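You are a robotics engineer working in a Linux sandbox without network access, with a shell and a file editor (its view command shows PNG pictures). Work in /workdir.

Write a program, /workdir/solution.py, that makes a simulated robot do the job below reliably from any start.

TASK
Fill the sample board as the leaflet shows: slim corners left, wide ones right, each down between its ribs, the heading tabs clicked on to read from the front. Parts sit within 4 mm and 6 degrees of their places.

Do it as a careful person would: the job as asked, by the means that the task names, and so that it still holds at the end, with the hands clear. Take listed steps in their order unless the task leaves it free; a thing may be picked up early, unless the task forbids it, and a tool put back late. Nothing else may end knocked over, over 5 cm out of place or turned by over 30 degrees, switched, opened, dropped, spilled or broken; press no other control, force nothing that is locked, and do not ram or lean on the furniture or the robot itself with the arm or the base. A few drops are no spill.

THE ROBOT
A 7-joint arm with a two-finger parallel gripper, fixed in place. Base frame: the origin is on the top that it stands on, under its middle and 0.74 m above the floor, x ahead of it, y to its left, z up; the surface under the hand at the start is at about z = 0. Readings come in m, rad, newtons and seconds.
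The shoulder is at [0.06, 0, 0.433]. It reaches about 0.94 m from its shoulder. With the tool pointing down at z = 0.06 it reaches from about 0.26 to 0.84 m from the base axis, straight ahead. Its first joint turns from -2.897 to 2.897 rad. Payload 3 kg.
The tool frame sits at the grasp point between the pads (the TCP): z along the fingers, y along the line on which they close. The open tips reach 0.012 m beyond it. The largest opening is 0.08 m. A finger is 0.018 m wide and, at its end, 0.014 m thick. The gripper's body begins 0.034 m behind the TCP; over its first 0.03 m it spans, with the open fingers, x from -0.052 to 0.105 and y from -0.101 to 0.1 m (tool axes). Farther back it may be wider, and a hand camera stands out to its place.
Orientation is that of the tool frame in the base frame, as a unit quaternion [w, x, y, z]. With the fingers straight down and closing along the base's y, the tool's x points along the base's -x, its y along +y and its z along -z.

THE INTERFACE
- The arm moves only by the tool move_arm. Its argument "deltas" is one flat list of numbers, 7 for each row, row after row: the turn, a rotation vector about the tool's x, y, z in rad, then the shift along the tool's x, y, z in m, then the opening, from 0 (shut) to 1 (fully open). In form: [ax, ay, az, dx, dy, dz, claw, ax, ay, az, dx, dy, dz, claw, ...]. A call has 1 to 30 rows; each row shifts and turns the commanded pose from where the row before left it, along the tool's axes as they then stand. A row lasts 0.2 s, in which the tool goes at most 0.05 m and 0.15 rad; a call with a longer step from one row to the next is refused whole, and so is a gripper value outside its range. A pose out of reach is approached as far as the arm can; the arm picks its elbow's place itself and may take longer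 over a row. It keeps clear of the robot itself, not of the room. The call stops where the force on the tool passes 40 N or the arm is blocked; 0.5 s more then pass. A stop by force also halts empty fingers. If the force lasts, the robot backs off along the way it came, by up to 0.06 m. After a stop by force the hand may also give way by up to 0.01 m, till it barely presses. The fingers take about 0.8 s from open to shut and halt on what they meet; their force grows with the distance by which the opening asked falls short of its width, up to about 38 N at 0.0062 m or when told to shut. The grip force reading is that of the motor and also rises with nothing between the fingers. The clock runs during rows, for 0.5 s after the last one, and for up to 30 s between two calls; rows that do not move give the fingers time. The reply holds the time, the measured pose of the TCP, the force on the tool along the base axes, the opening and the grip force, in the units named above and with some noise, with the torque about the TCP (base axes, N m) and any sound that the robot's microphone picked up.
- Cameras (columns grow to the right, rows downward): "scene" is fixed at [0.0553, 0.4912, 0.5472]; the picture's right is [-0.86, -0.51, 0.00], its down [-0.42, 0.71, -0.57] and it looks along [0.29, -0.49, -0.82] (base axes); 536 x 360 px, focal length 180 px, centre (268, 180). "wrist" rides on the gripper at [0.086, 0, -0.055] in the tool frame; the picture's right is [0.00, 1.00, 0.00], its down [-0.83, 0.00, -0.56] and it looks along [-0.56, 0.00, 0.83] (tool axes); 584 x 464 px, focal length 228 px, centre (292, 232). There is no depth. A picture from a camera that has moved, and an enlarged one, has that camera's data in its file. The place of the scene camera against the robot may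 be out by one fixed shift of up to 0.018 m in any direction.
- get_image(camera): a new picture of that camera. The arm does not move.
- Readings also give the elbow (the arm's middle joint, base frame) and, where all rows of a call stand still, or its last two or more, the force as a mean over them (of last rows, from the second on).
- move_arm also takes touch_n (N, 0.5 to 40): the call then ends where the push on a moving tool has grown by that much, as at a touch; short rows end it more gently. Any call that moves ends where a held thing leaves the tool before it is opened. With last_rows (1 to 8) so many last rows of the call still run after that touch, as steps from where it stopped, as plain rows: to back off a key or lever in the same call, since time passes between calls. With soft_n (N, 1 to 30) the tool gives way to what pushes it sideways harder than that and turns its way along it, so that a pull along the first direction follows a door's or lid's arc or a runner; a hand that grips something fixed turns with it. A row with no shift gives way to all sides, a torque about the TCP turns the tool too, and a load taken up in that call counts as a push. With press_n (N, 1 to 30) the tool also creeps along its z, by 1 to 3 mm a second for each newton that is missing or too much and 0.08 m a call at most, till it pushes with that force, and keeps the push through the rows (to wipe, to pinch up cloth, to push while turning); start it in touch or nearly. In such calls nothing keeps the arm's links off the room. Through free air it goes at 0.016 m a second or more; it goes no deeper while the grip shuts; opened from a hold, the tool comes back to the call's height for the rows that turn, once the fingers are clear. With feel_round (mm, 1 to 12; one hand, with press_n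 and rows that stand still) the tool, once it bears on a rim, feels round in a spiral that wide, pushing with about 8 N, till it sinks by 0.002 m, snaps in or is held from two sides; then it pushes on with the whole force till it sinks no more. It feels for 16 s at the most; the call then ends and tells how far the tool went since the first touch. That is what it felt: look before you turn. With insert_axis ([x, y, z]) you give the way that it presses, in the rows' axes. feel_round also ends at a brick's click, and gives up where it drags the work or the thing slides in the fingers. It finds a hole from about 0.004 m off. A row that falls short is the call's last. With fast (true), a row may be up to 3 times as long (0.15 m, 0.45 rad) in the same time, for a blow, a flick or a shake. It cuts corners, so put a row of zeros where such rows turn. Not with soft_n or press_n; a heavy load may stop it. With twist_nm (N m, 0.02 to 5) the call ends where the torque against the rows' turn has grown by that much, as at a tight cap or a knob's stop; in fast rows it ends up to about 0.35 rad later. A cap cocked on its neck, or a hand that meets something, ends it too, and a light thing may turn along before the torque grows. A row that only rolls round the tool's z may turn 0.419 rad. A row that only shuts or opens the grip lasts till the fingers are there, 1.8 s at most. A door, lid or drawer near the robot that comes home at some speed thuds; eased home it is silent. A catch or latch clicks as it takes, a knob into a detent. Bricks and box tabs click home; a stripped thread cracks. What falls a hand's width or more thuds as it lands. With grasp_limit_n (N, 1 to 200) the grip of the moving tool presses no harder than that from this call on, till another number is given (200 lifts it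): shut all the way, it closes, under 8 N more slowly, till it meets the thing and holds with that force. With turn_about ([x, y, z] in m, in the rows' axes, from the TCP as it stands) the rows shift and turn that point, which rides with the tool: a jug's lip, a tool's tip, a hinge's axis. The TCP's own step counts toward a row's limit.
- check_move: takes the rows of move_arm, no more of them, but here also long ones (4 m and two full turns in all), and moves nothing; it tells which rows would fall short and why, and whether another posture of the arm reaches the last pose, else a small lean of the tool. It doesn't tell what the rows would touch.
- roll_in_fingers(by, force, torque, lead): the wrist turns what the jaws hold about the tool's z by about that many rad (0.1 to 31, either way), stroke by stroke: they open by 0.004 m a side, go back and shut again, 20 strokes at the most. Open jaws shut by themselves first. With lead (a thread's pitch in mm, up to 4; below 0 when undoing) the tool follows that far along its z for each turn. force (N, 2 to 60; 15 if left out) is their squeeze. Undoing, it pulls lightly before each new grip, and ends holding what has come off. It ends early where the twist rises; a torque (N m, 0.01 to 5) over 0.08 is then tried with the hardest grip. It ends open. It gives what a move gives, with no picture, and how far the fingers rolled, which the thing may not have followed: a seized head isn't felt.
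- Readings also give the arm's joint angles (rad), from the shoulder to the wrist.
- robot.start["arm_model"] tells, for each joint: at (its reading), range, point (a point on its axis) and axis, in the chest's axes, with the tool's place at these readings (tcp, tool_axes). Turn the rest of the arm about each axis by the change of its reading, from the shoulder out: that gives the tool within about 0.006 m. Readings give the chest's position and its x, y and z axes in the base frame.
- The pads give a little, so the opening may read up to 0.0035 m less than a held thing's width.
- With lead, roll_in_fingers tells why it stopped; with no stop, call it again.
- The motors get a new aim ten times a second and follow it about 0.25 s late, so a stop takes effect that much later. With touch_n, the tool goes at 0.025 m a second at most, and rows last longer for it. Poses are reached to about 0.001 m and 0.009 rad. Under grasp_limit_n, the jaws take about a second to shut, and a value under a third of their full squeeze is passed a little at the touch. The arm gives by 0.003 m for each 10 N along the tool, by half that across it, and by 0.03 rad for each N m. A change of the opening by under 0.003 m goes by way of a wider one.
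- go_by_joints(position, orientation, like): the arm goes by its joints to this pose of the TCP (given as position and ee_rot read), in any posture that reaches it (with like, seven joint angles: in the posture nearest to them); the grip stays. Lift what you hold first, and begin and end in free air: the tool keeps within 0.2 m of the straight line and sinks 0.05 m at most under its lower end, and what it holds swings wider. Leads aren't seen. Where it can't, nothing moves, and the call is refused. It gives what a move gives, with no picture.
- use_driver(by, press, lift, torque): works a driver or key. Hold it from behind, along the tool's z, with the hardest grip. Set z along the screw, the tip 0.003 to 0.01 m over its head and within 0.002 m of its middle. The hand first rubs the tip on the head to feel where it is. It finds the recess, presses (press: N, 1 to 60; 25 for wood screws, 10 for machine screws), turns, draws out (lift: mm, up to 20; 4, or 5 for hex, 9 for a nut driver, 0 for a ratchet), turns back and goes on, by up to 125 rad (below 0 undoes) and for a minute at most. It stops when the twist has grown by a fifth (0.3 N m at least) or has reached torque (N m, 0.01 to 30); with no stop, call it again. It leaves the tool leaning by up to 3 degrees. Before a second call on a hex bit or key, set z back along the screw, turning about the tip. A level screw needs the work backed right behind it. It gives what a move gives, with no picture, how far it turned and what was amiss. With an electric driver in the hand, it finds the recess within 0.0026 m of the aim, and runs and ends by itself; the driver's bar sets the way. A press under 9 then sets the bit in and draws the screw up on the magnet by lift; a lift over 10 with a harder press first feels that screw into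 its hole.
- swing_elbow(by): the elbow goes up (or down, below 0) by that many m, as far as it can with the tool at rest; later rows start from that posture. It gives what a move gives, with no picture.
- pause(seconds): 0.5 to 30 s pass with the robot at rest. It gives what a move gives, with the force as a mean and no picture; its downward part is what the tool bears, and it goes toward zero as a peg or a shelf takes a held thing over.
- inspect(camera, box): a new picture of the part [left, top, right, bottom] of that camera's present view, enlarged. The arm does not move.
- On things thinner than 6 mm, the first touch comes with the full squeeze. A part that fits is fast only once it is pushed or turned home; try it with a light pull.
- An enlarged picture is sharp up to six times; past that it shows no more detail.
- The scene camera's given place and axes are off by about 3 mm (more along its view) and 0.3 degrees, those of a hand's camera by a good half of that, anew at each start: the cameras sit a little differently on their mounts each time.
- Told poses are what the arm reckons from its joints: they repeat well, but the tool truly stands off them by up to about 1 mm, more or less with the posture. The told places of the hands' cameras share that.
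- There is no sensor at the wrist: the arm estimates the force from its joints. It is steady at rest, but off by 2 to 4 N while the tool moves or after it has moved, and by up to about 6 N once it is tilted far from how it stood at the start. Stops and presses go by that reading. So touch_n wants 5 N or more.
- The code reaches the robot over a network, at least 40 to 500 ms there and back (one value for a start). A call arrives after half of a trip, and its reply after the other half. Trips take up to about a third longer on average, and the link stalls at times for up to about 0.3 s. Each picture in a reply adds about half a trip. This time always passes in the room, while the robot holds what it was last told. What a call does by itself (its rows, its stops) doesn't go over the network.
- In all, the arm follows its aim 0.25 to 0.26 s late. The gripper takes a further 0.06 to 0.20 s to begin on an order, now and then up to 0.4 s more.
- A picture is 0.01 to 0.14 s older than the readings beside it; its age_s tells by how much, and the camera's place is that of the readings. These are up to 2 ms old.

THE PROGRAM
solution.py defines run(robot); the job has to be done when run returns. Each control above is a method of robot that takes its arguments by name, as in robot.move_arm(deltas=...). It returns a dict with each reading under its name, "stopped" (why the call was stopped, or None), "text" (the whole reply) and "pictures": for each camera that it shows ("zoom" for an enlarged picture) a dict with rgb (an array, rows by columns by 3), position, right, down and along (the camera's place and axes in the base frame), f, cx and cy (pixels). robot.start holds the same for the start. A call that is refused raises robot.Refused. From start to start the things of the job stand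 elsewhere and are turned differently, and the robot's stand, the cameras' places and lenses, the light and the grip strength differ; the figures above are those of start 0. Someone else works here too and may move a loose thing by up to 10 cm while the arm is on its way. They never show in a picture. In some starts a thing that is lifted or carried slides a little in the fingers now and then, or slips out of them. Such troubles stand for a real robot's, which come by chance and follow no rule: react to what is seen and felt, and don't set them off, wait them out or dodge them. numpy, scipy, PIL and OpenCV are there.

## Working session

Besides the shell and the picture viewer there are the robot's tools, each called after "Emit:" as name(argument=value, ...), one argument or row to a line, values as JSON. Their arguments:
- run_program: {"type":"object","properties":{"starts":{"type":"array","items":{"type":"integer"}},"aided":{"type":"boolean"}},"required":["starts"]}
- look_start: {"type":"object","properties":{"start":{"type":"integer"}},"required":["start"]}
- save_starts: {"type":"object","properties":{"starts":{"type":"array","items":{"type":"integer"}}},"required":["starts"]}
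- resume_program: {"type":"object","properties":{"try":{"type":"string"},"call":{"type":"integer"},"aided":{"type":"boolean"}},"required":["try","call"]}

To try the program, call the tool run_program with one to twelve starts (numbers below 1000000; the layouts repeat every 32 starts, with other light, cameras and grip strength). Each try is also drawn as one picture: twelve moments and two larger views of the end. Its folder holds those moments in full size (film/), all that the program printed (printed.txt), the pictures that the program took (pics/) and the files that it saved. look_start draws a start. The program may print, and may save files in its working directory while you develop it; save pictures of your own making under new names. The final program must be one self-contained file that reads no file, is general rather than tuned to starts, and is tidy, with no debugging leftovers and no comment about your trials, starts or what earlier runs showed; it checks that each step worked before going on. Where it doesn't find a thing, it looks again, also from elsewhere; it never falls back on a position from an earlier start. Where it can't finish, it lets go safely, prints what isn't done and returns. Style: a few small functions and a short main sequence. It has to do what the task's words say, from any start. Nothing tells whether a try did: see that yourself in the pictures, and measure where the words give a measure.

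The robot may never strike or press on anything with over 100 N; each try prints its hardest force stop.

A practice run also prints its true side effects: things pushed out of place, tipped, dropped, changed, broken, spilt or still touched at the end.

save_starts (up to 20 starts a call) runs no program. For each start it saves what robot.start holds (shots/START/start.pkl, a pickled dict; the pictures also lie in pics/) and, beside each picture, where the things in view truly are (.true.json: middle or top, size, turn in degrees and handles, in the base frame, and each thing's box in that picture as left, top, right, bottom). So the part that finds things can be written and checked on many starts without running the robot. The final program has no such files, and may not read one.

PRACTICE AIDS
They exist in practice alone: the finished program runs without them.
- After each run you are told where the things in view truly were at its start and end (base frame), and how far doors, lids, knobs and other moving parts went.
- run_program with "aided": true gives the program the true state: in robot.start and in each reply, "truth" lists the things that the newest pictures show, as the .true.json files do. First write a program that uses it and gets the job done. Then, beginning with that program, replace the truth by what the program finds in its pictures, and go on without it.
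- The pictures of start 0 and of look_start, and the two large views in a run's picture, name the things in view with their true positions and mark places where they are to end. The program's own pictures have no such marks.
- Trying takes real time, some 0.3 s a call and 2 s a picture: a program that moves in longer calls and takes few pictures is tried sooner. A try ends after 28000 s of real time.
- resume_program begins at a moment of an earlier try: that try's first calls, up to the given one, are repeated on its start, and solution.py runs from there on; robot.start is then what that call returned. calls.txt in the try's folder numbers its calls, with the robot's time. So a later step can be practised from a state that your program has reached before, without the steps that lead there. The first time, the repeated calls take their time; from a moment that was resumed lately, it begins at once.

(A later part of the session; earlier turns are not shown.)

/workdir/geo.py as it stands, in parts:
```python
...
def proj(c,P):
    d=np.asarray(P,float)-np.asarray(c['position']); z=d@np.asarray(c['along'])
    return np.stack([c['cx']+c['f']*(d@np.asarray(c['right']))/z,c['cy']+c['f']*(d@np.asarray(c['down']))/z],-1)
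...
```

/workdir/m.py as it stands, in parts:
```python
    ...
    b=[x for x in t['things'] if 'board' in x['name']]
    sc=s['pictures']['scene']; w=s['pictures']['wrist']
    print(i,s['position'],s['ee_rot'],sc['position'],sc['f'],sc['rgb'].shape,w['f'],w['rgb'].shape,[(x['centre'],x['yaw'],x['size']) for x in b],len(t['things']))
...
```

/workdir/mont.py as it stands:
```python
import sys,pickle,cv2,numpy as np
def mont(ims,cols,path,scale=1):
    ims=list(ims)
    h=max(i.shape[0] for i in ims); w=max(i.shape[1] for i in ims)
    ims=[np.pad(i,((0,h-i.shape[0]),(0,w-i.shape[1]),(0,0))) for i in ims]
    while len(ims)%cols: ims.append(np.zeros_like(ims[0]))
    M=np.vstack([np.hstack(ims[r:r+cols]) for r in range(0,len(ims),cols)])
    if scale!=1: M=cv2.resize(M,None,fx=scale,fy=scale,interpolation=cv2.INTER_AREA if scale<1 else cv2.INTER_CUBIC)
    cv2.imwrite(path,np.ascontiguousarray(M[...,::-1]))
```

View /workdir/v/a.png

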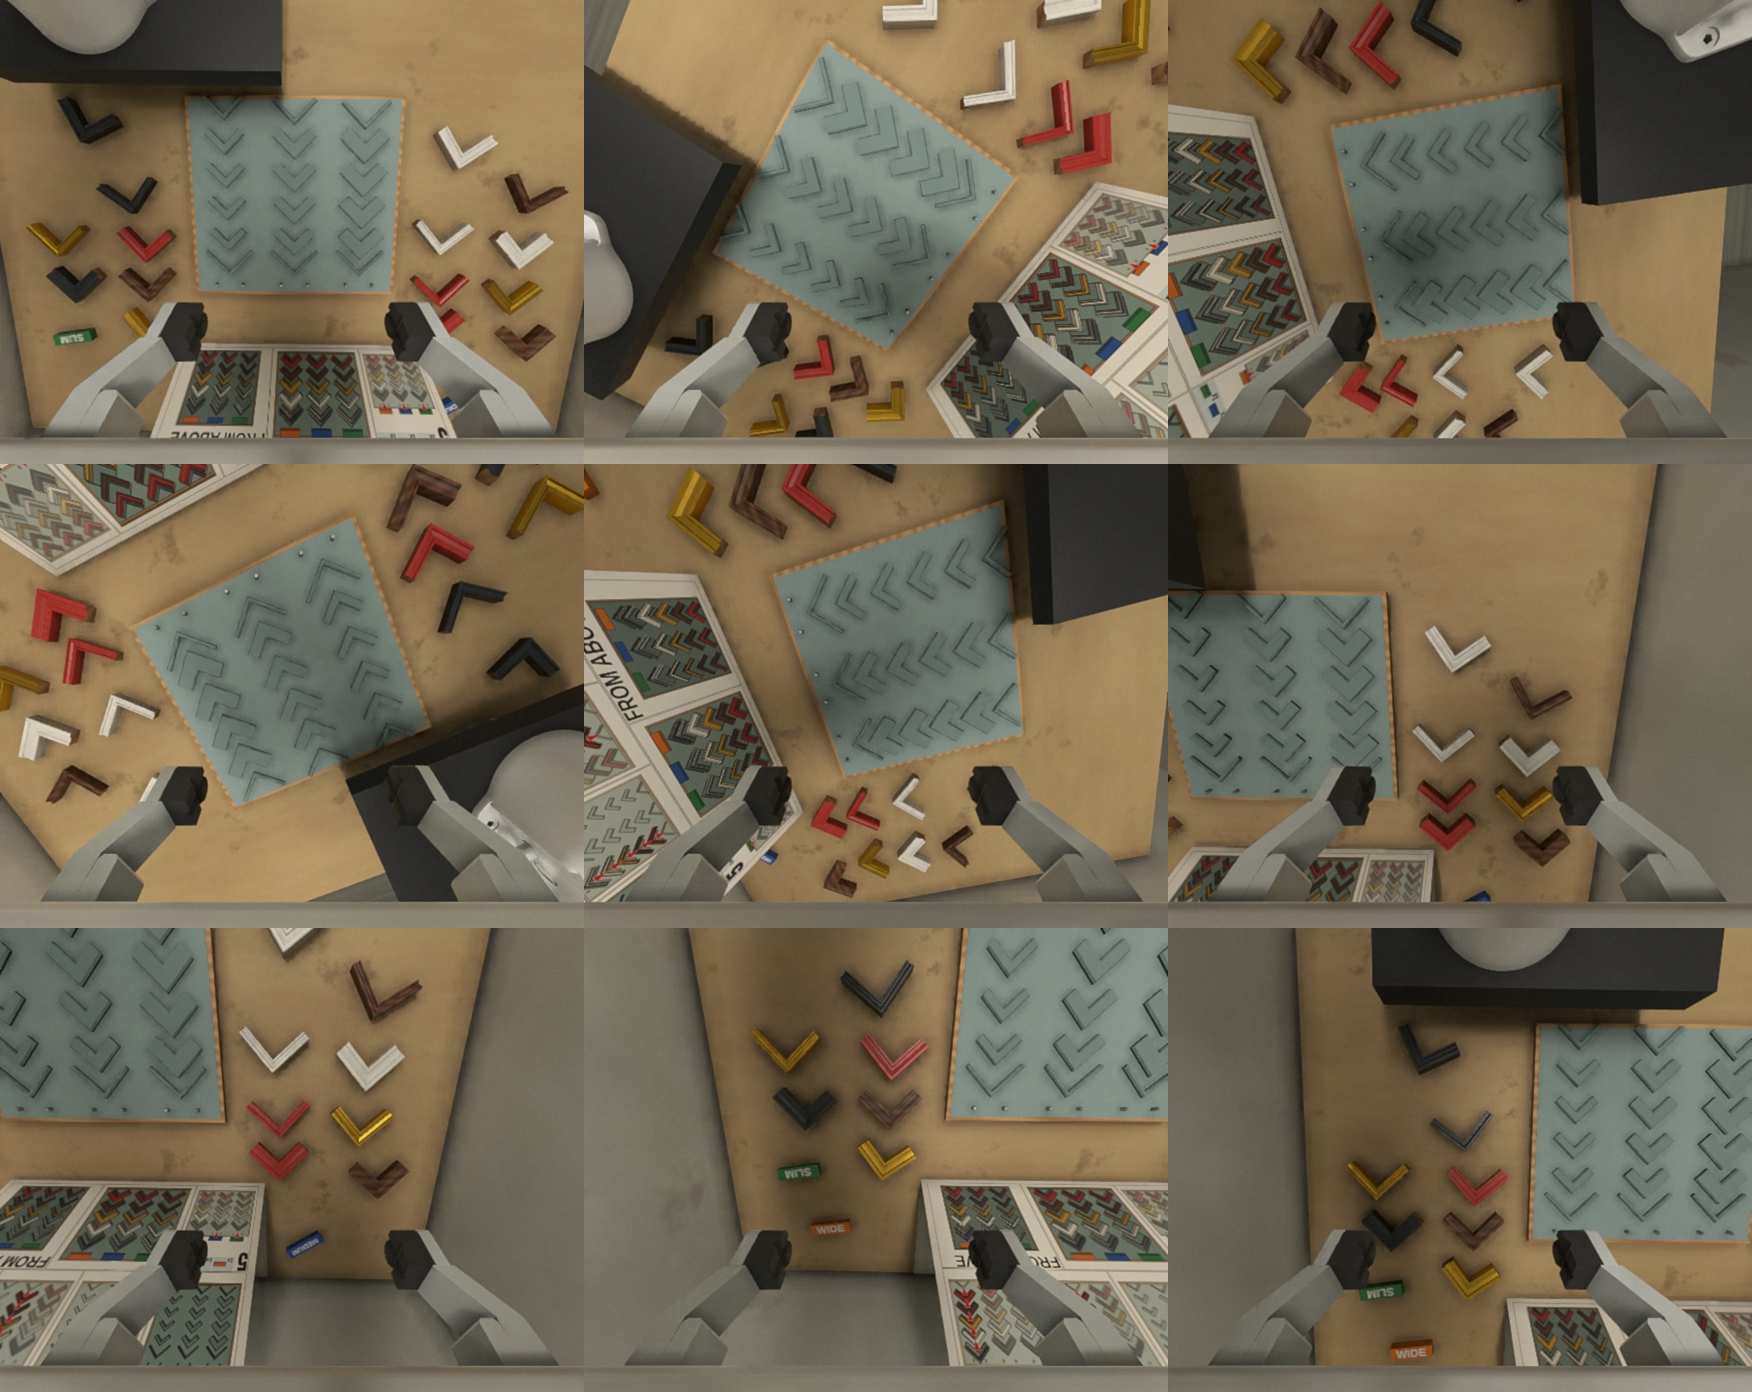

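```bash
cd /workdir; cat > t2.py <<'E'
from geo import *
ims=[]
for s in range(32):
    D=pickle.load(open(f'shots/{s}/start.pkl','rb'))
    c=D['pictures']['wrist']
    im=c['rgb'][100:400].copy()
    im=np.clip(im*(200/np.percentile(im,98)),0,255).astype(np.uint8)
    im=np.ascontiguousarray(im[::-1,::-1]); cv2.putText(im,str(s),(5,25),0,.9,(255,0,0),2)
    ims.append(im)
mont(ims[:16],4,'v/a.png',.85); mont(ims[16:],4,'v/b.png',.85)
E
python t2.py
```

```text
(no output)
```

View /workdir/v/a.png

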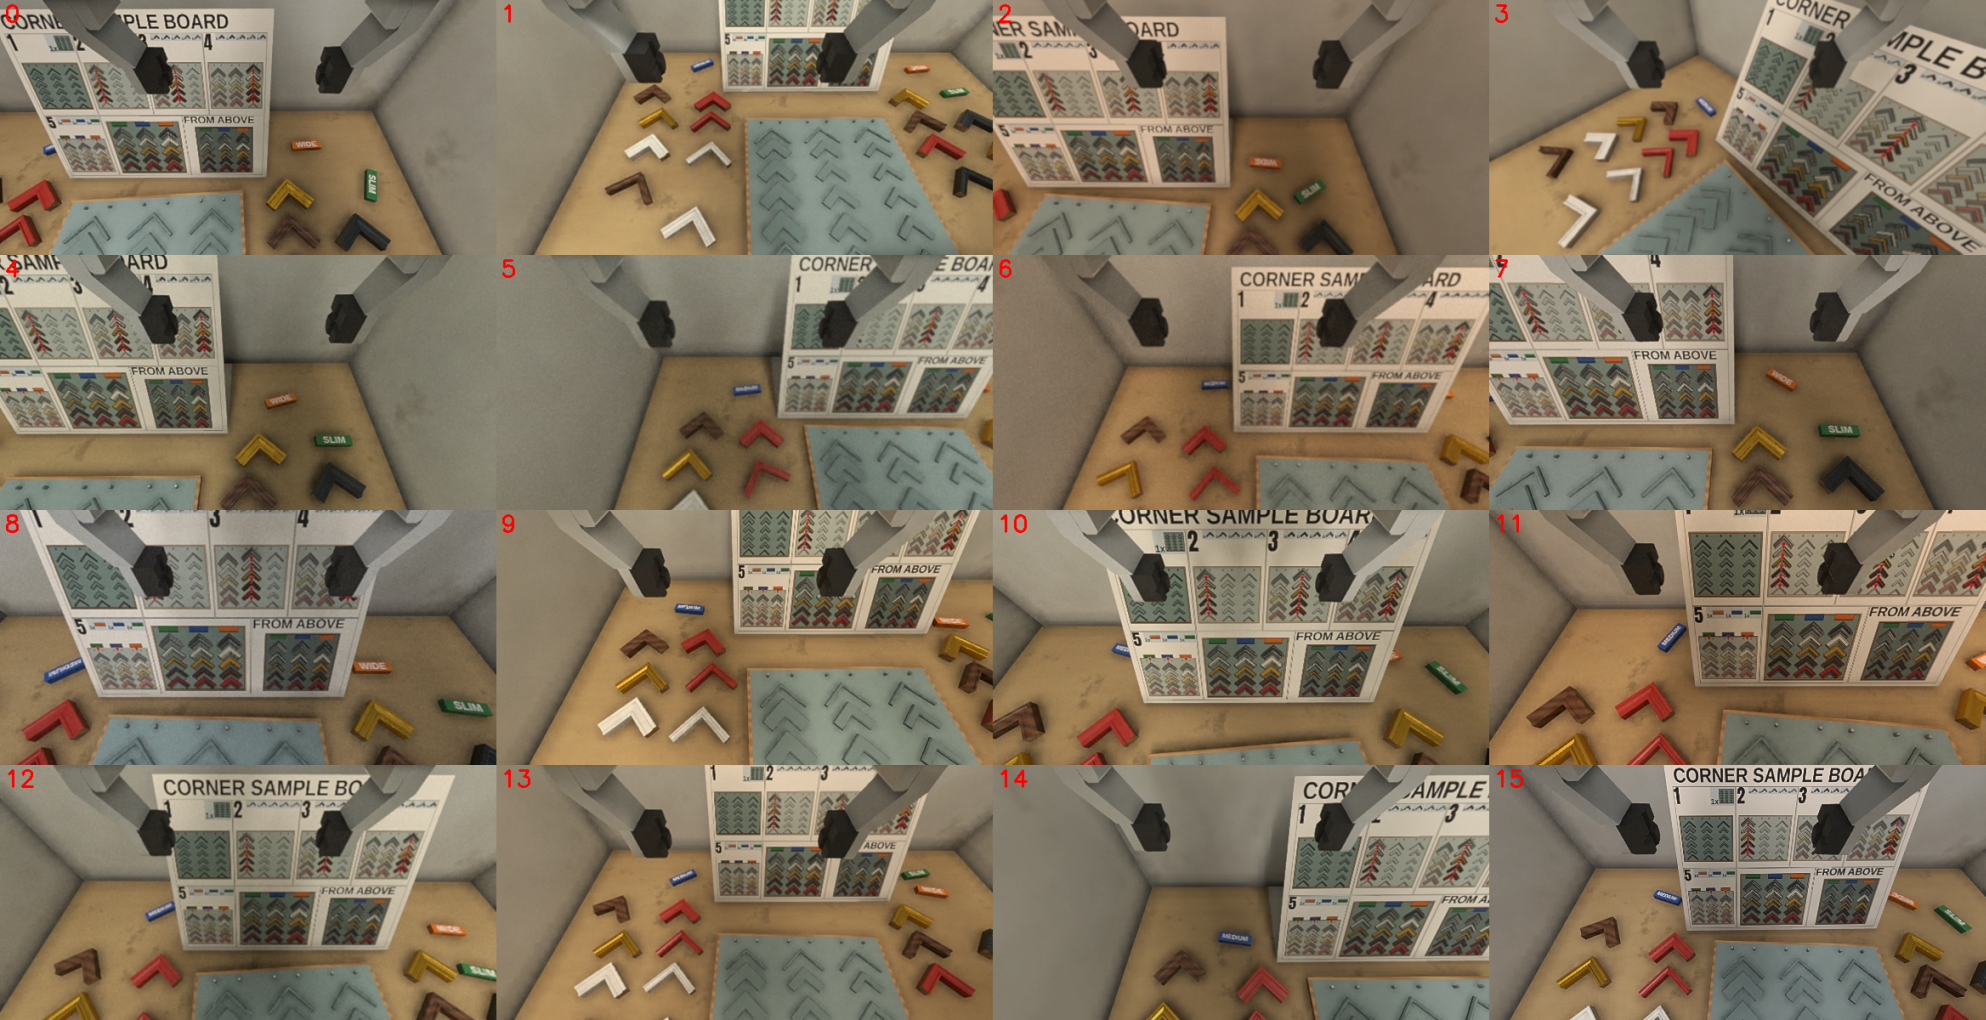

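View /workdir/v/b.png

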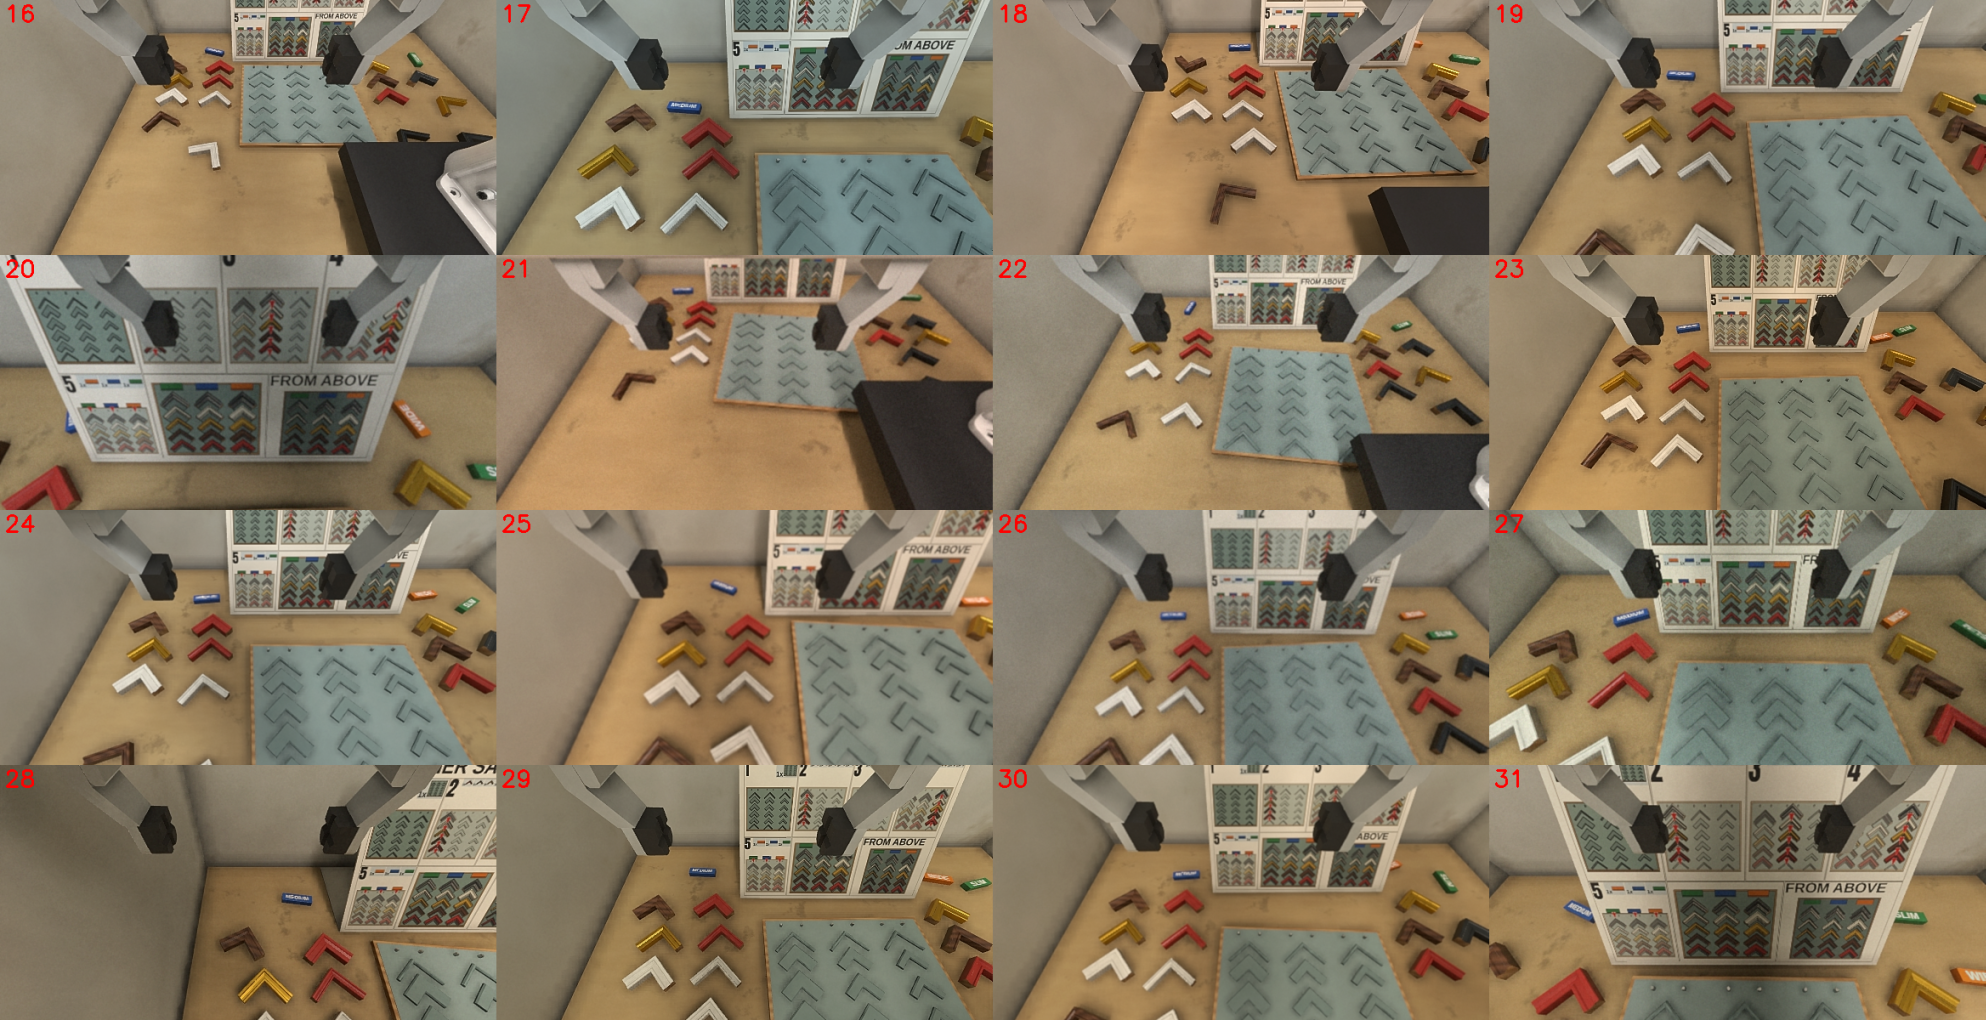

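```bash
cd /workdir
cat > truth.py <<'E'
import json,glob,numpy as np,pickle,os
def truth(s):
    T={}
    for f in glob.glob(f'/workdir/shots/{s}/pics/*.true.json'):
        for t in json.load(open(f))['things']: T[t['name']]=t
    f=f'/workdir/runs/010_start{s}/views.pkl'
    if os.path.exists(f):
        for c in pickle.load(open(f,'rb'))['views'][:5 if s in(3,5,28,31) else 10]:
            for t in c['truth'] or []: T[t['name']]=t
    return T
E
cat > t.py <<'E'
from truth import *
for s in range(32):
    T=truth(s); out=[]
    for n,t in T.items():
        c=np.array(t['centre'])
        if 'corner' in n and (np.hypot(c[0]-.06,c[1])<.25 or (c[0]<.24 and -.2<c[1]<.3)): out.append((n[:-14],c[0],c[1],int(t['yaw']+90)))
    print(s,sum('corner' in n for n in T),*[f'{a}:{b},{c},{d}' for a,b,c,d in out])
for s in (1,10,27,31,3):
    T=truth(s)
    print(s,[(n,t['centre'][:2],t['yaw']) for n,t in T.items() if 'corner' not in n])
E
python t.py
```

```text
0 15 slim black:0.302,-0.016,1 medium black:0.197,-0.037,-32
1 15 slim black:0.291,-0.035,9 medium black:0.18,-0.091,-20
2 15 slim black:0.3,0.036,4 medium black:0.204,-0.002,27
3 15
4 15 slim black:0.294,-0.041,-2 medium black:0.224,-0.161,-7
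5 15 medium white:0.197,0.188,-33
6 15 slim black:0.286,-0.102,0
7 15 slim gold:0.268,-0.081,30 medium black:0.184,0.092,-6
8 15 slim black:0.296,0.012,3 medium black:0.194,-0.001,-31
9 15 slim black:0.286,-0.003,5 medium black:0.214,-0.129,15
10 15 slim black:0.229,0.032,-3 medium black:0.212,-0.084,4
11 15 medium black:0.189,-0.148,0
12 12
13 15 slim black:0.223,-0.014,-5 medium black:0.228,-0.148,9
14 9
15 15 slim black:0.232,-0.005,12 medium black:0.236,-0.16,-17
16 15 slim black:0.222,0.0,30 medium black:0.21,-0.149,34
17 15 slim black:0.296,-0.02,-3 medium black:0.218,-0.055,4
18 15 slim black:0.261,-0.107,2
19 13 slim black:0.211,-0.03,30 medium black:0.233,-0.162,-20
20 13 slim black:0.269,-0.128,6
21 15 slim black:0.3,-0.014,0 medium black:0.204,-0.01,15
22 15 slim black:0.302,0.034,1 medium black:0.249,-0.086,-24
23 15 slim black:0.198,0.001,9 medium black:0.249,-0.163,-29
24 15 slim black:0.214,0.032,-7 medium black:0.181,-0.094,125
25 15 medium black:0.192,-0.199,5
26 15 slim black:0.302,-0.016,1 medium black:0.196,-0.042,41
27 15 slim black:0.201,0.024,-9 medium black:0.234,-0.121,-13
28 15
29 15 medium black:0.189,-0.161,27
30 15 slim black:0.209,-0.017,-29 medium black:0.245,-0.167,40
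31 15 medium white:0.216,0.298,-1
1 [('sample board', [0.293, 0.234], -89.0)]
10 [('sample board', [0.272, 0.28], -86.0)]
27 [('sample board', [0.27, 0.283], -90.0)]
31 [('sample board', [0.369, 0.036], -91.0), ('green heading tab', [0.635, -0.26], -96.0), ('blue heading tab', [0.647, 0.335], -115.0), ('orange heading tab', [0.527, -0.324], -97.0), ('sample board leaflet', [0.644, 0.035], -90.0)]
3 [('sample board', [0.347, -0.163], -139.0)]
```

```bash
cd /workdir; cat > st.py <<'E'
from geo import *
from truth import truth
from scipy.ndimage import map_coordinates
cols={'black':(0,0,0),'white':(255,0,255),'gold':(200,170,0),'brown':(120,70,20),'red':(255,0,0),'table':(0,200,0),'felt':(0,0,255),'bar':(0,255,255)}
P1=np.full((800,900,3),255,np.uint8); P2=P1.copy()
def samp(c,P):
    uv=proj(c,P); ok=(uv[:,0]>3)&(uv[:,0]<580)&(uv[:,1]>3)&(uv[:,1]<280)
    im=c['rgb'].astype(float)
    return im[uv[ok,1].astype(int),uv[ok,0].astype(int)]
def feat(x):
    l=np.log(x+6); return np.stack([l[...,0]-l[...,1],l[...,2]-l[...,1],l.mean(-1)],-1)
for s in (1,7,10,17,18,24,27,30):
    D=pickle.load(open(f'runs/010_start{s}/views.pkl','rb')); T=truth(s)
    b=T['sample board']; bc=np.array(b['centre'])
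    c=D['views'][1]
    g=np.random.uniform(-1,1,(500,3))*[.13,.13,0]+[bc[0],bc[1],.014]
    felt=np.median(feat(samp(c,g)),0)
    g=np.random.uniform(-1,1,(800,3))*[.13,.08,0]+[bc[0],bc[1]+.27,0]
    tab=np.median(feat(samp(c,g)),0)
    bar=np.median(feat(c['rgb'][450:].reshape(-1,3).astype(float)),0)
    print(s,'table',tab.round(2),'felt-t',(felt-tab).round(2),'bar-t',(bar-tab).round(2))
    for c in D['views'][6:]:
        S={}
        for n,t in T.items():
            if 'corner' not in n: continue
            w={'slim':.012,'medium':.017,'wide':.022}[n.split()[0]]; a=np.radians(t['yaw']+90)
            ap=np.array(t['centre'][:2])+np.array([np.cos(a),np.sin(a)])*(.0467+.707*w)/2
            r=np.random.rand(25,2)*[.05,w-.008]+[.008,.004]; r[::2]=r[::2,::-1]
            e1=np.array([np.cos(a+2.356),np.sin(a+2.356)]); e2=np.array([np.cos(a-2.356),np.sin(a-2.356)])
            P=np.c_[ap+r[:,:1]*e1+r[:,1:]*e2,np.full(25,.015)]
            S.setdefault(n.split()[1],[]).append(samp(c,P))
        g=np.random.uniform(-1,1,(60,3))*[.13,.13,0]+[bc[0],bc[1],.014]; S['felt']=[samp(c,g)]
        g=np.random.uniform(-1,1,(150,3))*[.2,.012,0]+[bc[0]+.06,bc[1],0]; g[:,1]+=np.random.choice([-.46,-.19,.19,.46],150); S['table']=[samp(c,g)]
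        for k,v in S.items():
            for f in feat(np.concatenate(v))-tab:
                cv2.circle(P1,(int(450+f[0]*400),int(400-f[1]*300)),1,cols[k],-1)
                cv2.circle(P2,(int(450+(f[1]-f[0])*300),int(250-f[2]*250)),1,cols[k],-1)
mont([P1,P2],2,'v/a.png')
E
python st.py
```

```text
1 table [ 0.18 -0.37  4.86] felt-t [-0.27  0.3  -0.07] bar-t [-0.14  0.28  0.17]
7 table [ 0.21 -0.36  4.82] felt-t [-0.27  0.3   0.06] bar-t [-0.15  0.29  0.51]
10 table [ 0.2  -0.38  4.76] felt-t [-0.28  0.3   0.  ] bar-t [-0.15  0.3   0.5 ]
17 table [ 0.09 -0.3   4.92] felt-t [-0.27  0.3  -0.08] bar-t [-0.14  0.29  0.36]
18 table [ 0.24 -0.37  4.89] felt-t [-0.29  0.29 -0.09] bar-t [-0.16  0.29  0.3 ]
24 table [ 0.16 -0.34  4.94] felt-t [-0.26  0.3  -0.03] bar-t [-0.14  0.3   0.26]
27 table [ 0.15 -0.36  4.84] felt-t [-0.28  0.29 -0.02] bar-t [-0.15  0.28  0.38]
30 table [ 0.21 -0.42  4.82] felt-t [-0.27  0.3  -0.06] bar-t [-0.14  0.3   0.36]
```

View /workdir/v/a.png

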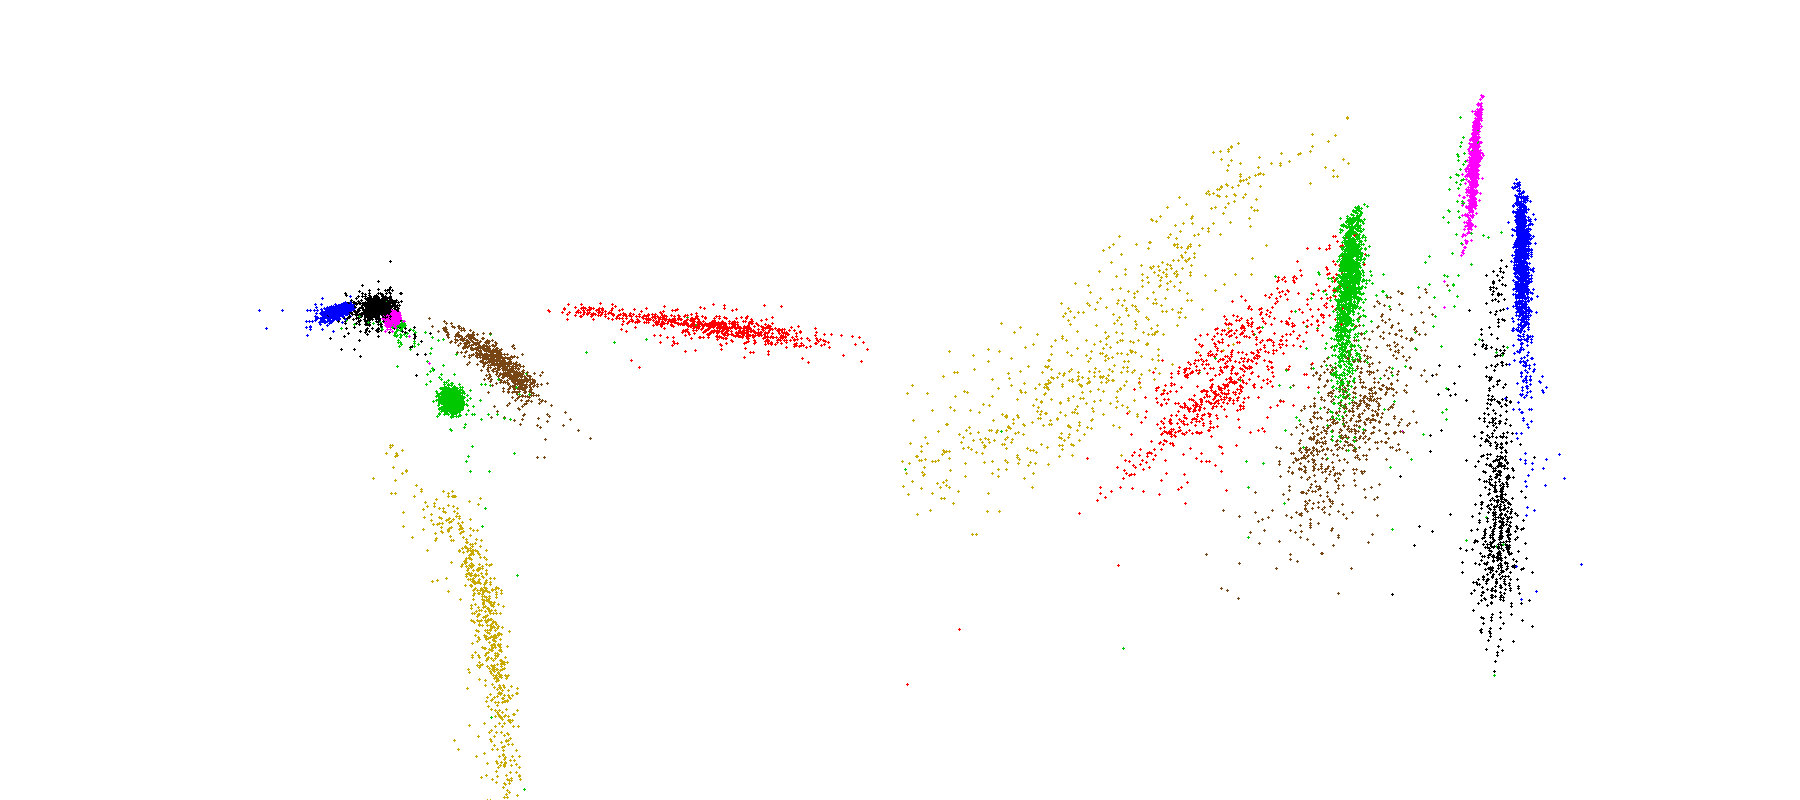

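```bash
cd /workdir; cat > lab.py <<'E'
from geo import *
SH={'table':[(.15,-.29,-.9),(.15,-.29,.2)],'felt':[(-.14,0,-.8),(-.12,.01,.25)],
'black':[(-.03,.01,-1.8),(-.03,.02,-.35)],'white':[(0,-.02,.0),(0,-.02,.7)],
'gold':[(.02,-.5,.4),(.2,-.85,-.1),(.3,-1.7,-1.1)],'brown':[(.14,-.06,-.2),(.38,-.3,-1.2)],'red':[(.43,0,0),(1.2,-.1,-1)],
'green':[(-.3,-.15,-.2),(-.9,-.4,-1)],'blue':[(-.25,.3,-.2),(-.7,.7,-1)],'orange':[(.45,-.35,.1),(.8,-.8,-.6)]}
SHOW={'table':(220,190,130),'felt':(120,170,170),'black':(0,0,0),'white':(255,255,255),'gold':(255,230,0),'brown':(110,50,20),'red':(255,0,0),'green':(0,200,0),'blue':(0,0,255),'orange':(255,120,0)}
W=np.array([1,1,.2],np.float32)
def feat(rgb):
    l=np.log(cv2.GaussianBlur(rgb.astype(np.float32),(0,0),.7)+6); F=np.dstack([l[...,0]-l[...,1],l[...,2]-l[...,1],l.mean(-1)])
    g=np.median(F[-10:],(0,1)); g[2]=4.85
    return F-g
def dist(F,k):
    F=F*W; P=np.array(SH[k],np.float32)*W; D=[]
    for a,b in zip(P,P[1:]):
        t=np.clip((F-a)@(b-a)/((b-a)@(b-a)),0,1); D.append(np.linalg.norm(F-a-t[...,None]*(b-a),axis=-1))
    return np.min(D,0)
def label(rgb):
    F=feat(rgb); D=np.array([dist(F,k) for k in SH]); return np.array(list(SHOW.values()),np.uint8)[D.argmin(0)]
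if __name__=='__main__':
    ims=[]
    for s,i in ((1,8),(27,7),(17,9),(30,8)):
        c=pickle.load(open(f'runs/010_start{s}/views.pkl','rb'))['views'][i]; ims+=[c['rgb'],label(c['rgb'])]
    V=pickle.load(open('runs/009_start0/views.pkl','rb'))
    for k in('eL','eR'): ims+=[V[k]['rgb'],label(V[k]['rgb'])]
    mont(ims,4,'v/a.png',.85)
    print(list(pickle.load(open('runs/006_start0/views.pkl','rb'))))
E
python lab.py
```

```text
['top', 'top_0', 'top_1', 'top_2', 'top_3', 'top_4', 'top_5', 'near', 'near_0', 'near_1', 'near_2', 'obl', 'obl_0', 'obl_1', 'red', 'red_0', 'redobl', 'redobl_0', 'redobl2', 'redobl2_0', 'white', 'white_0', 'plinth', 'plinth_0']
```

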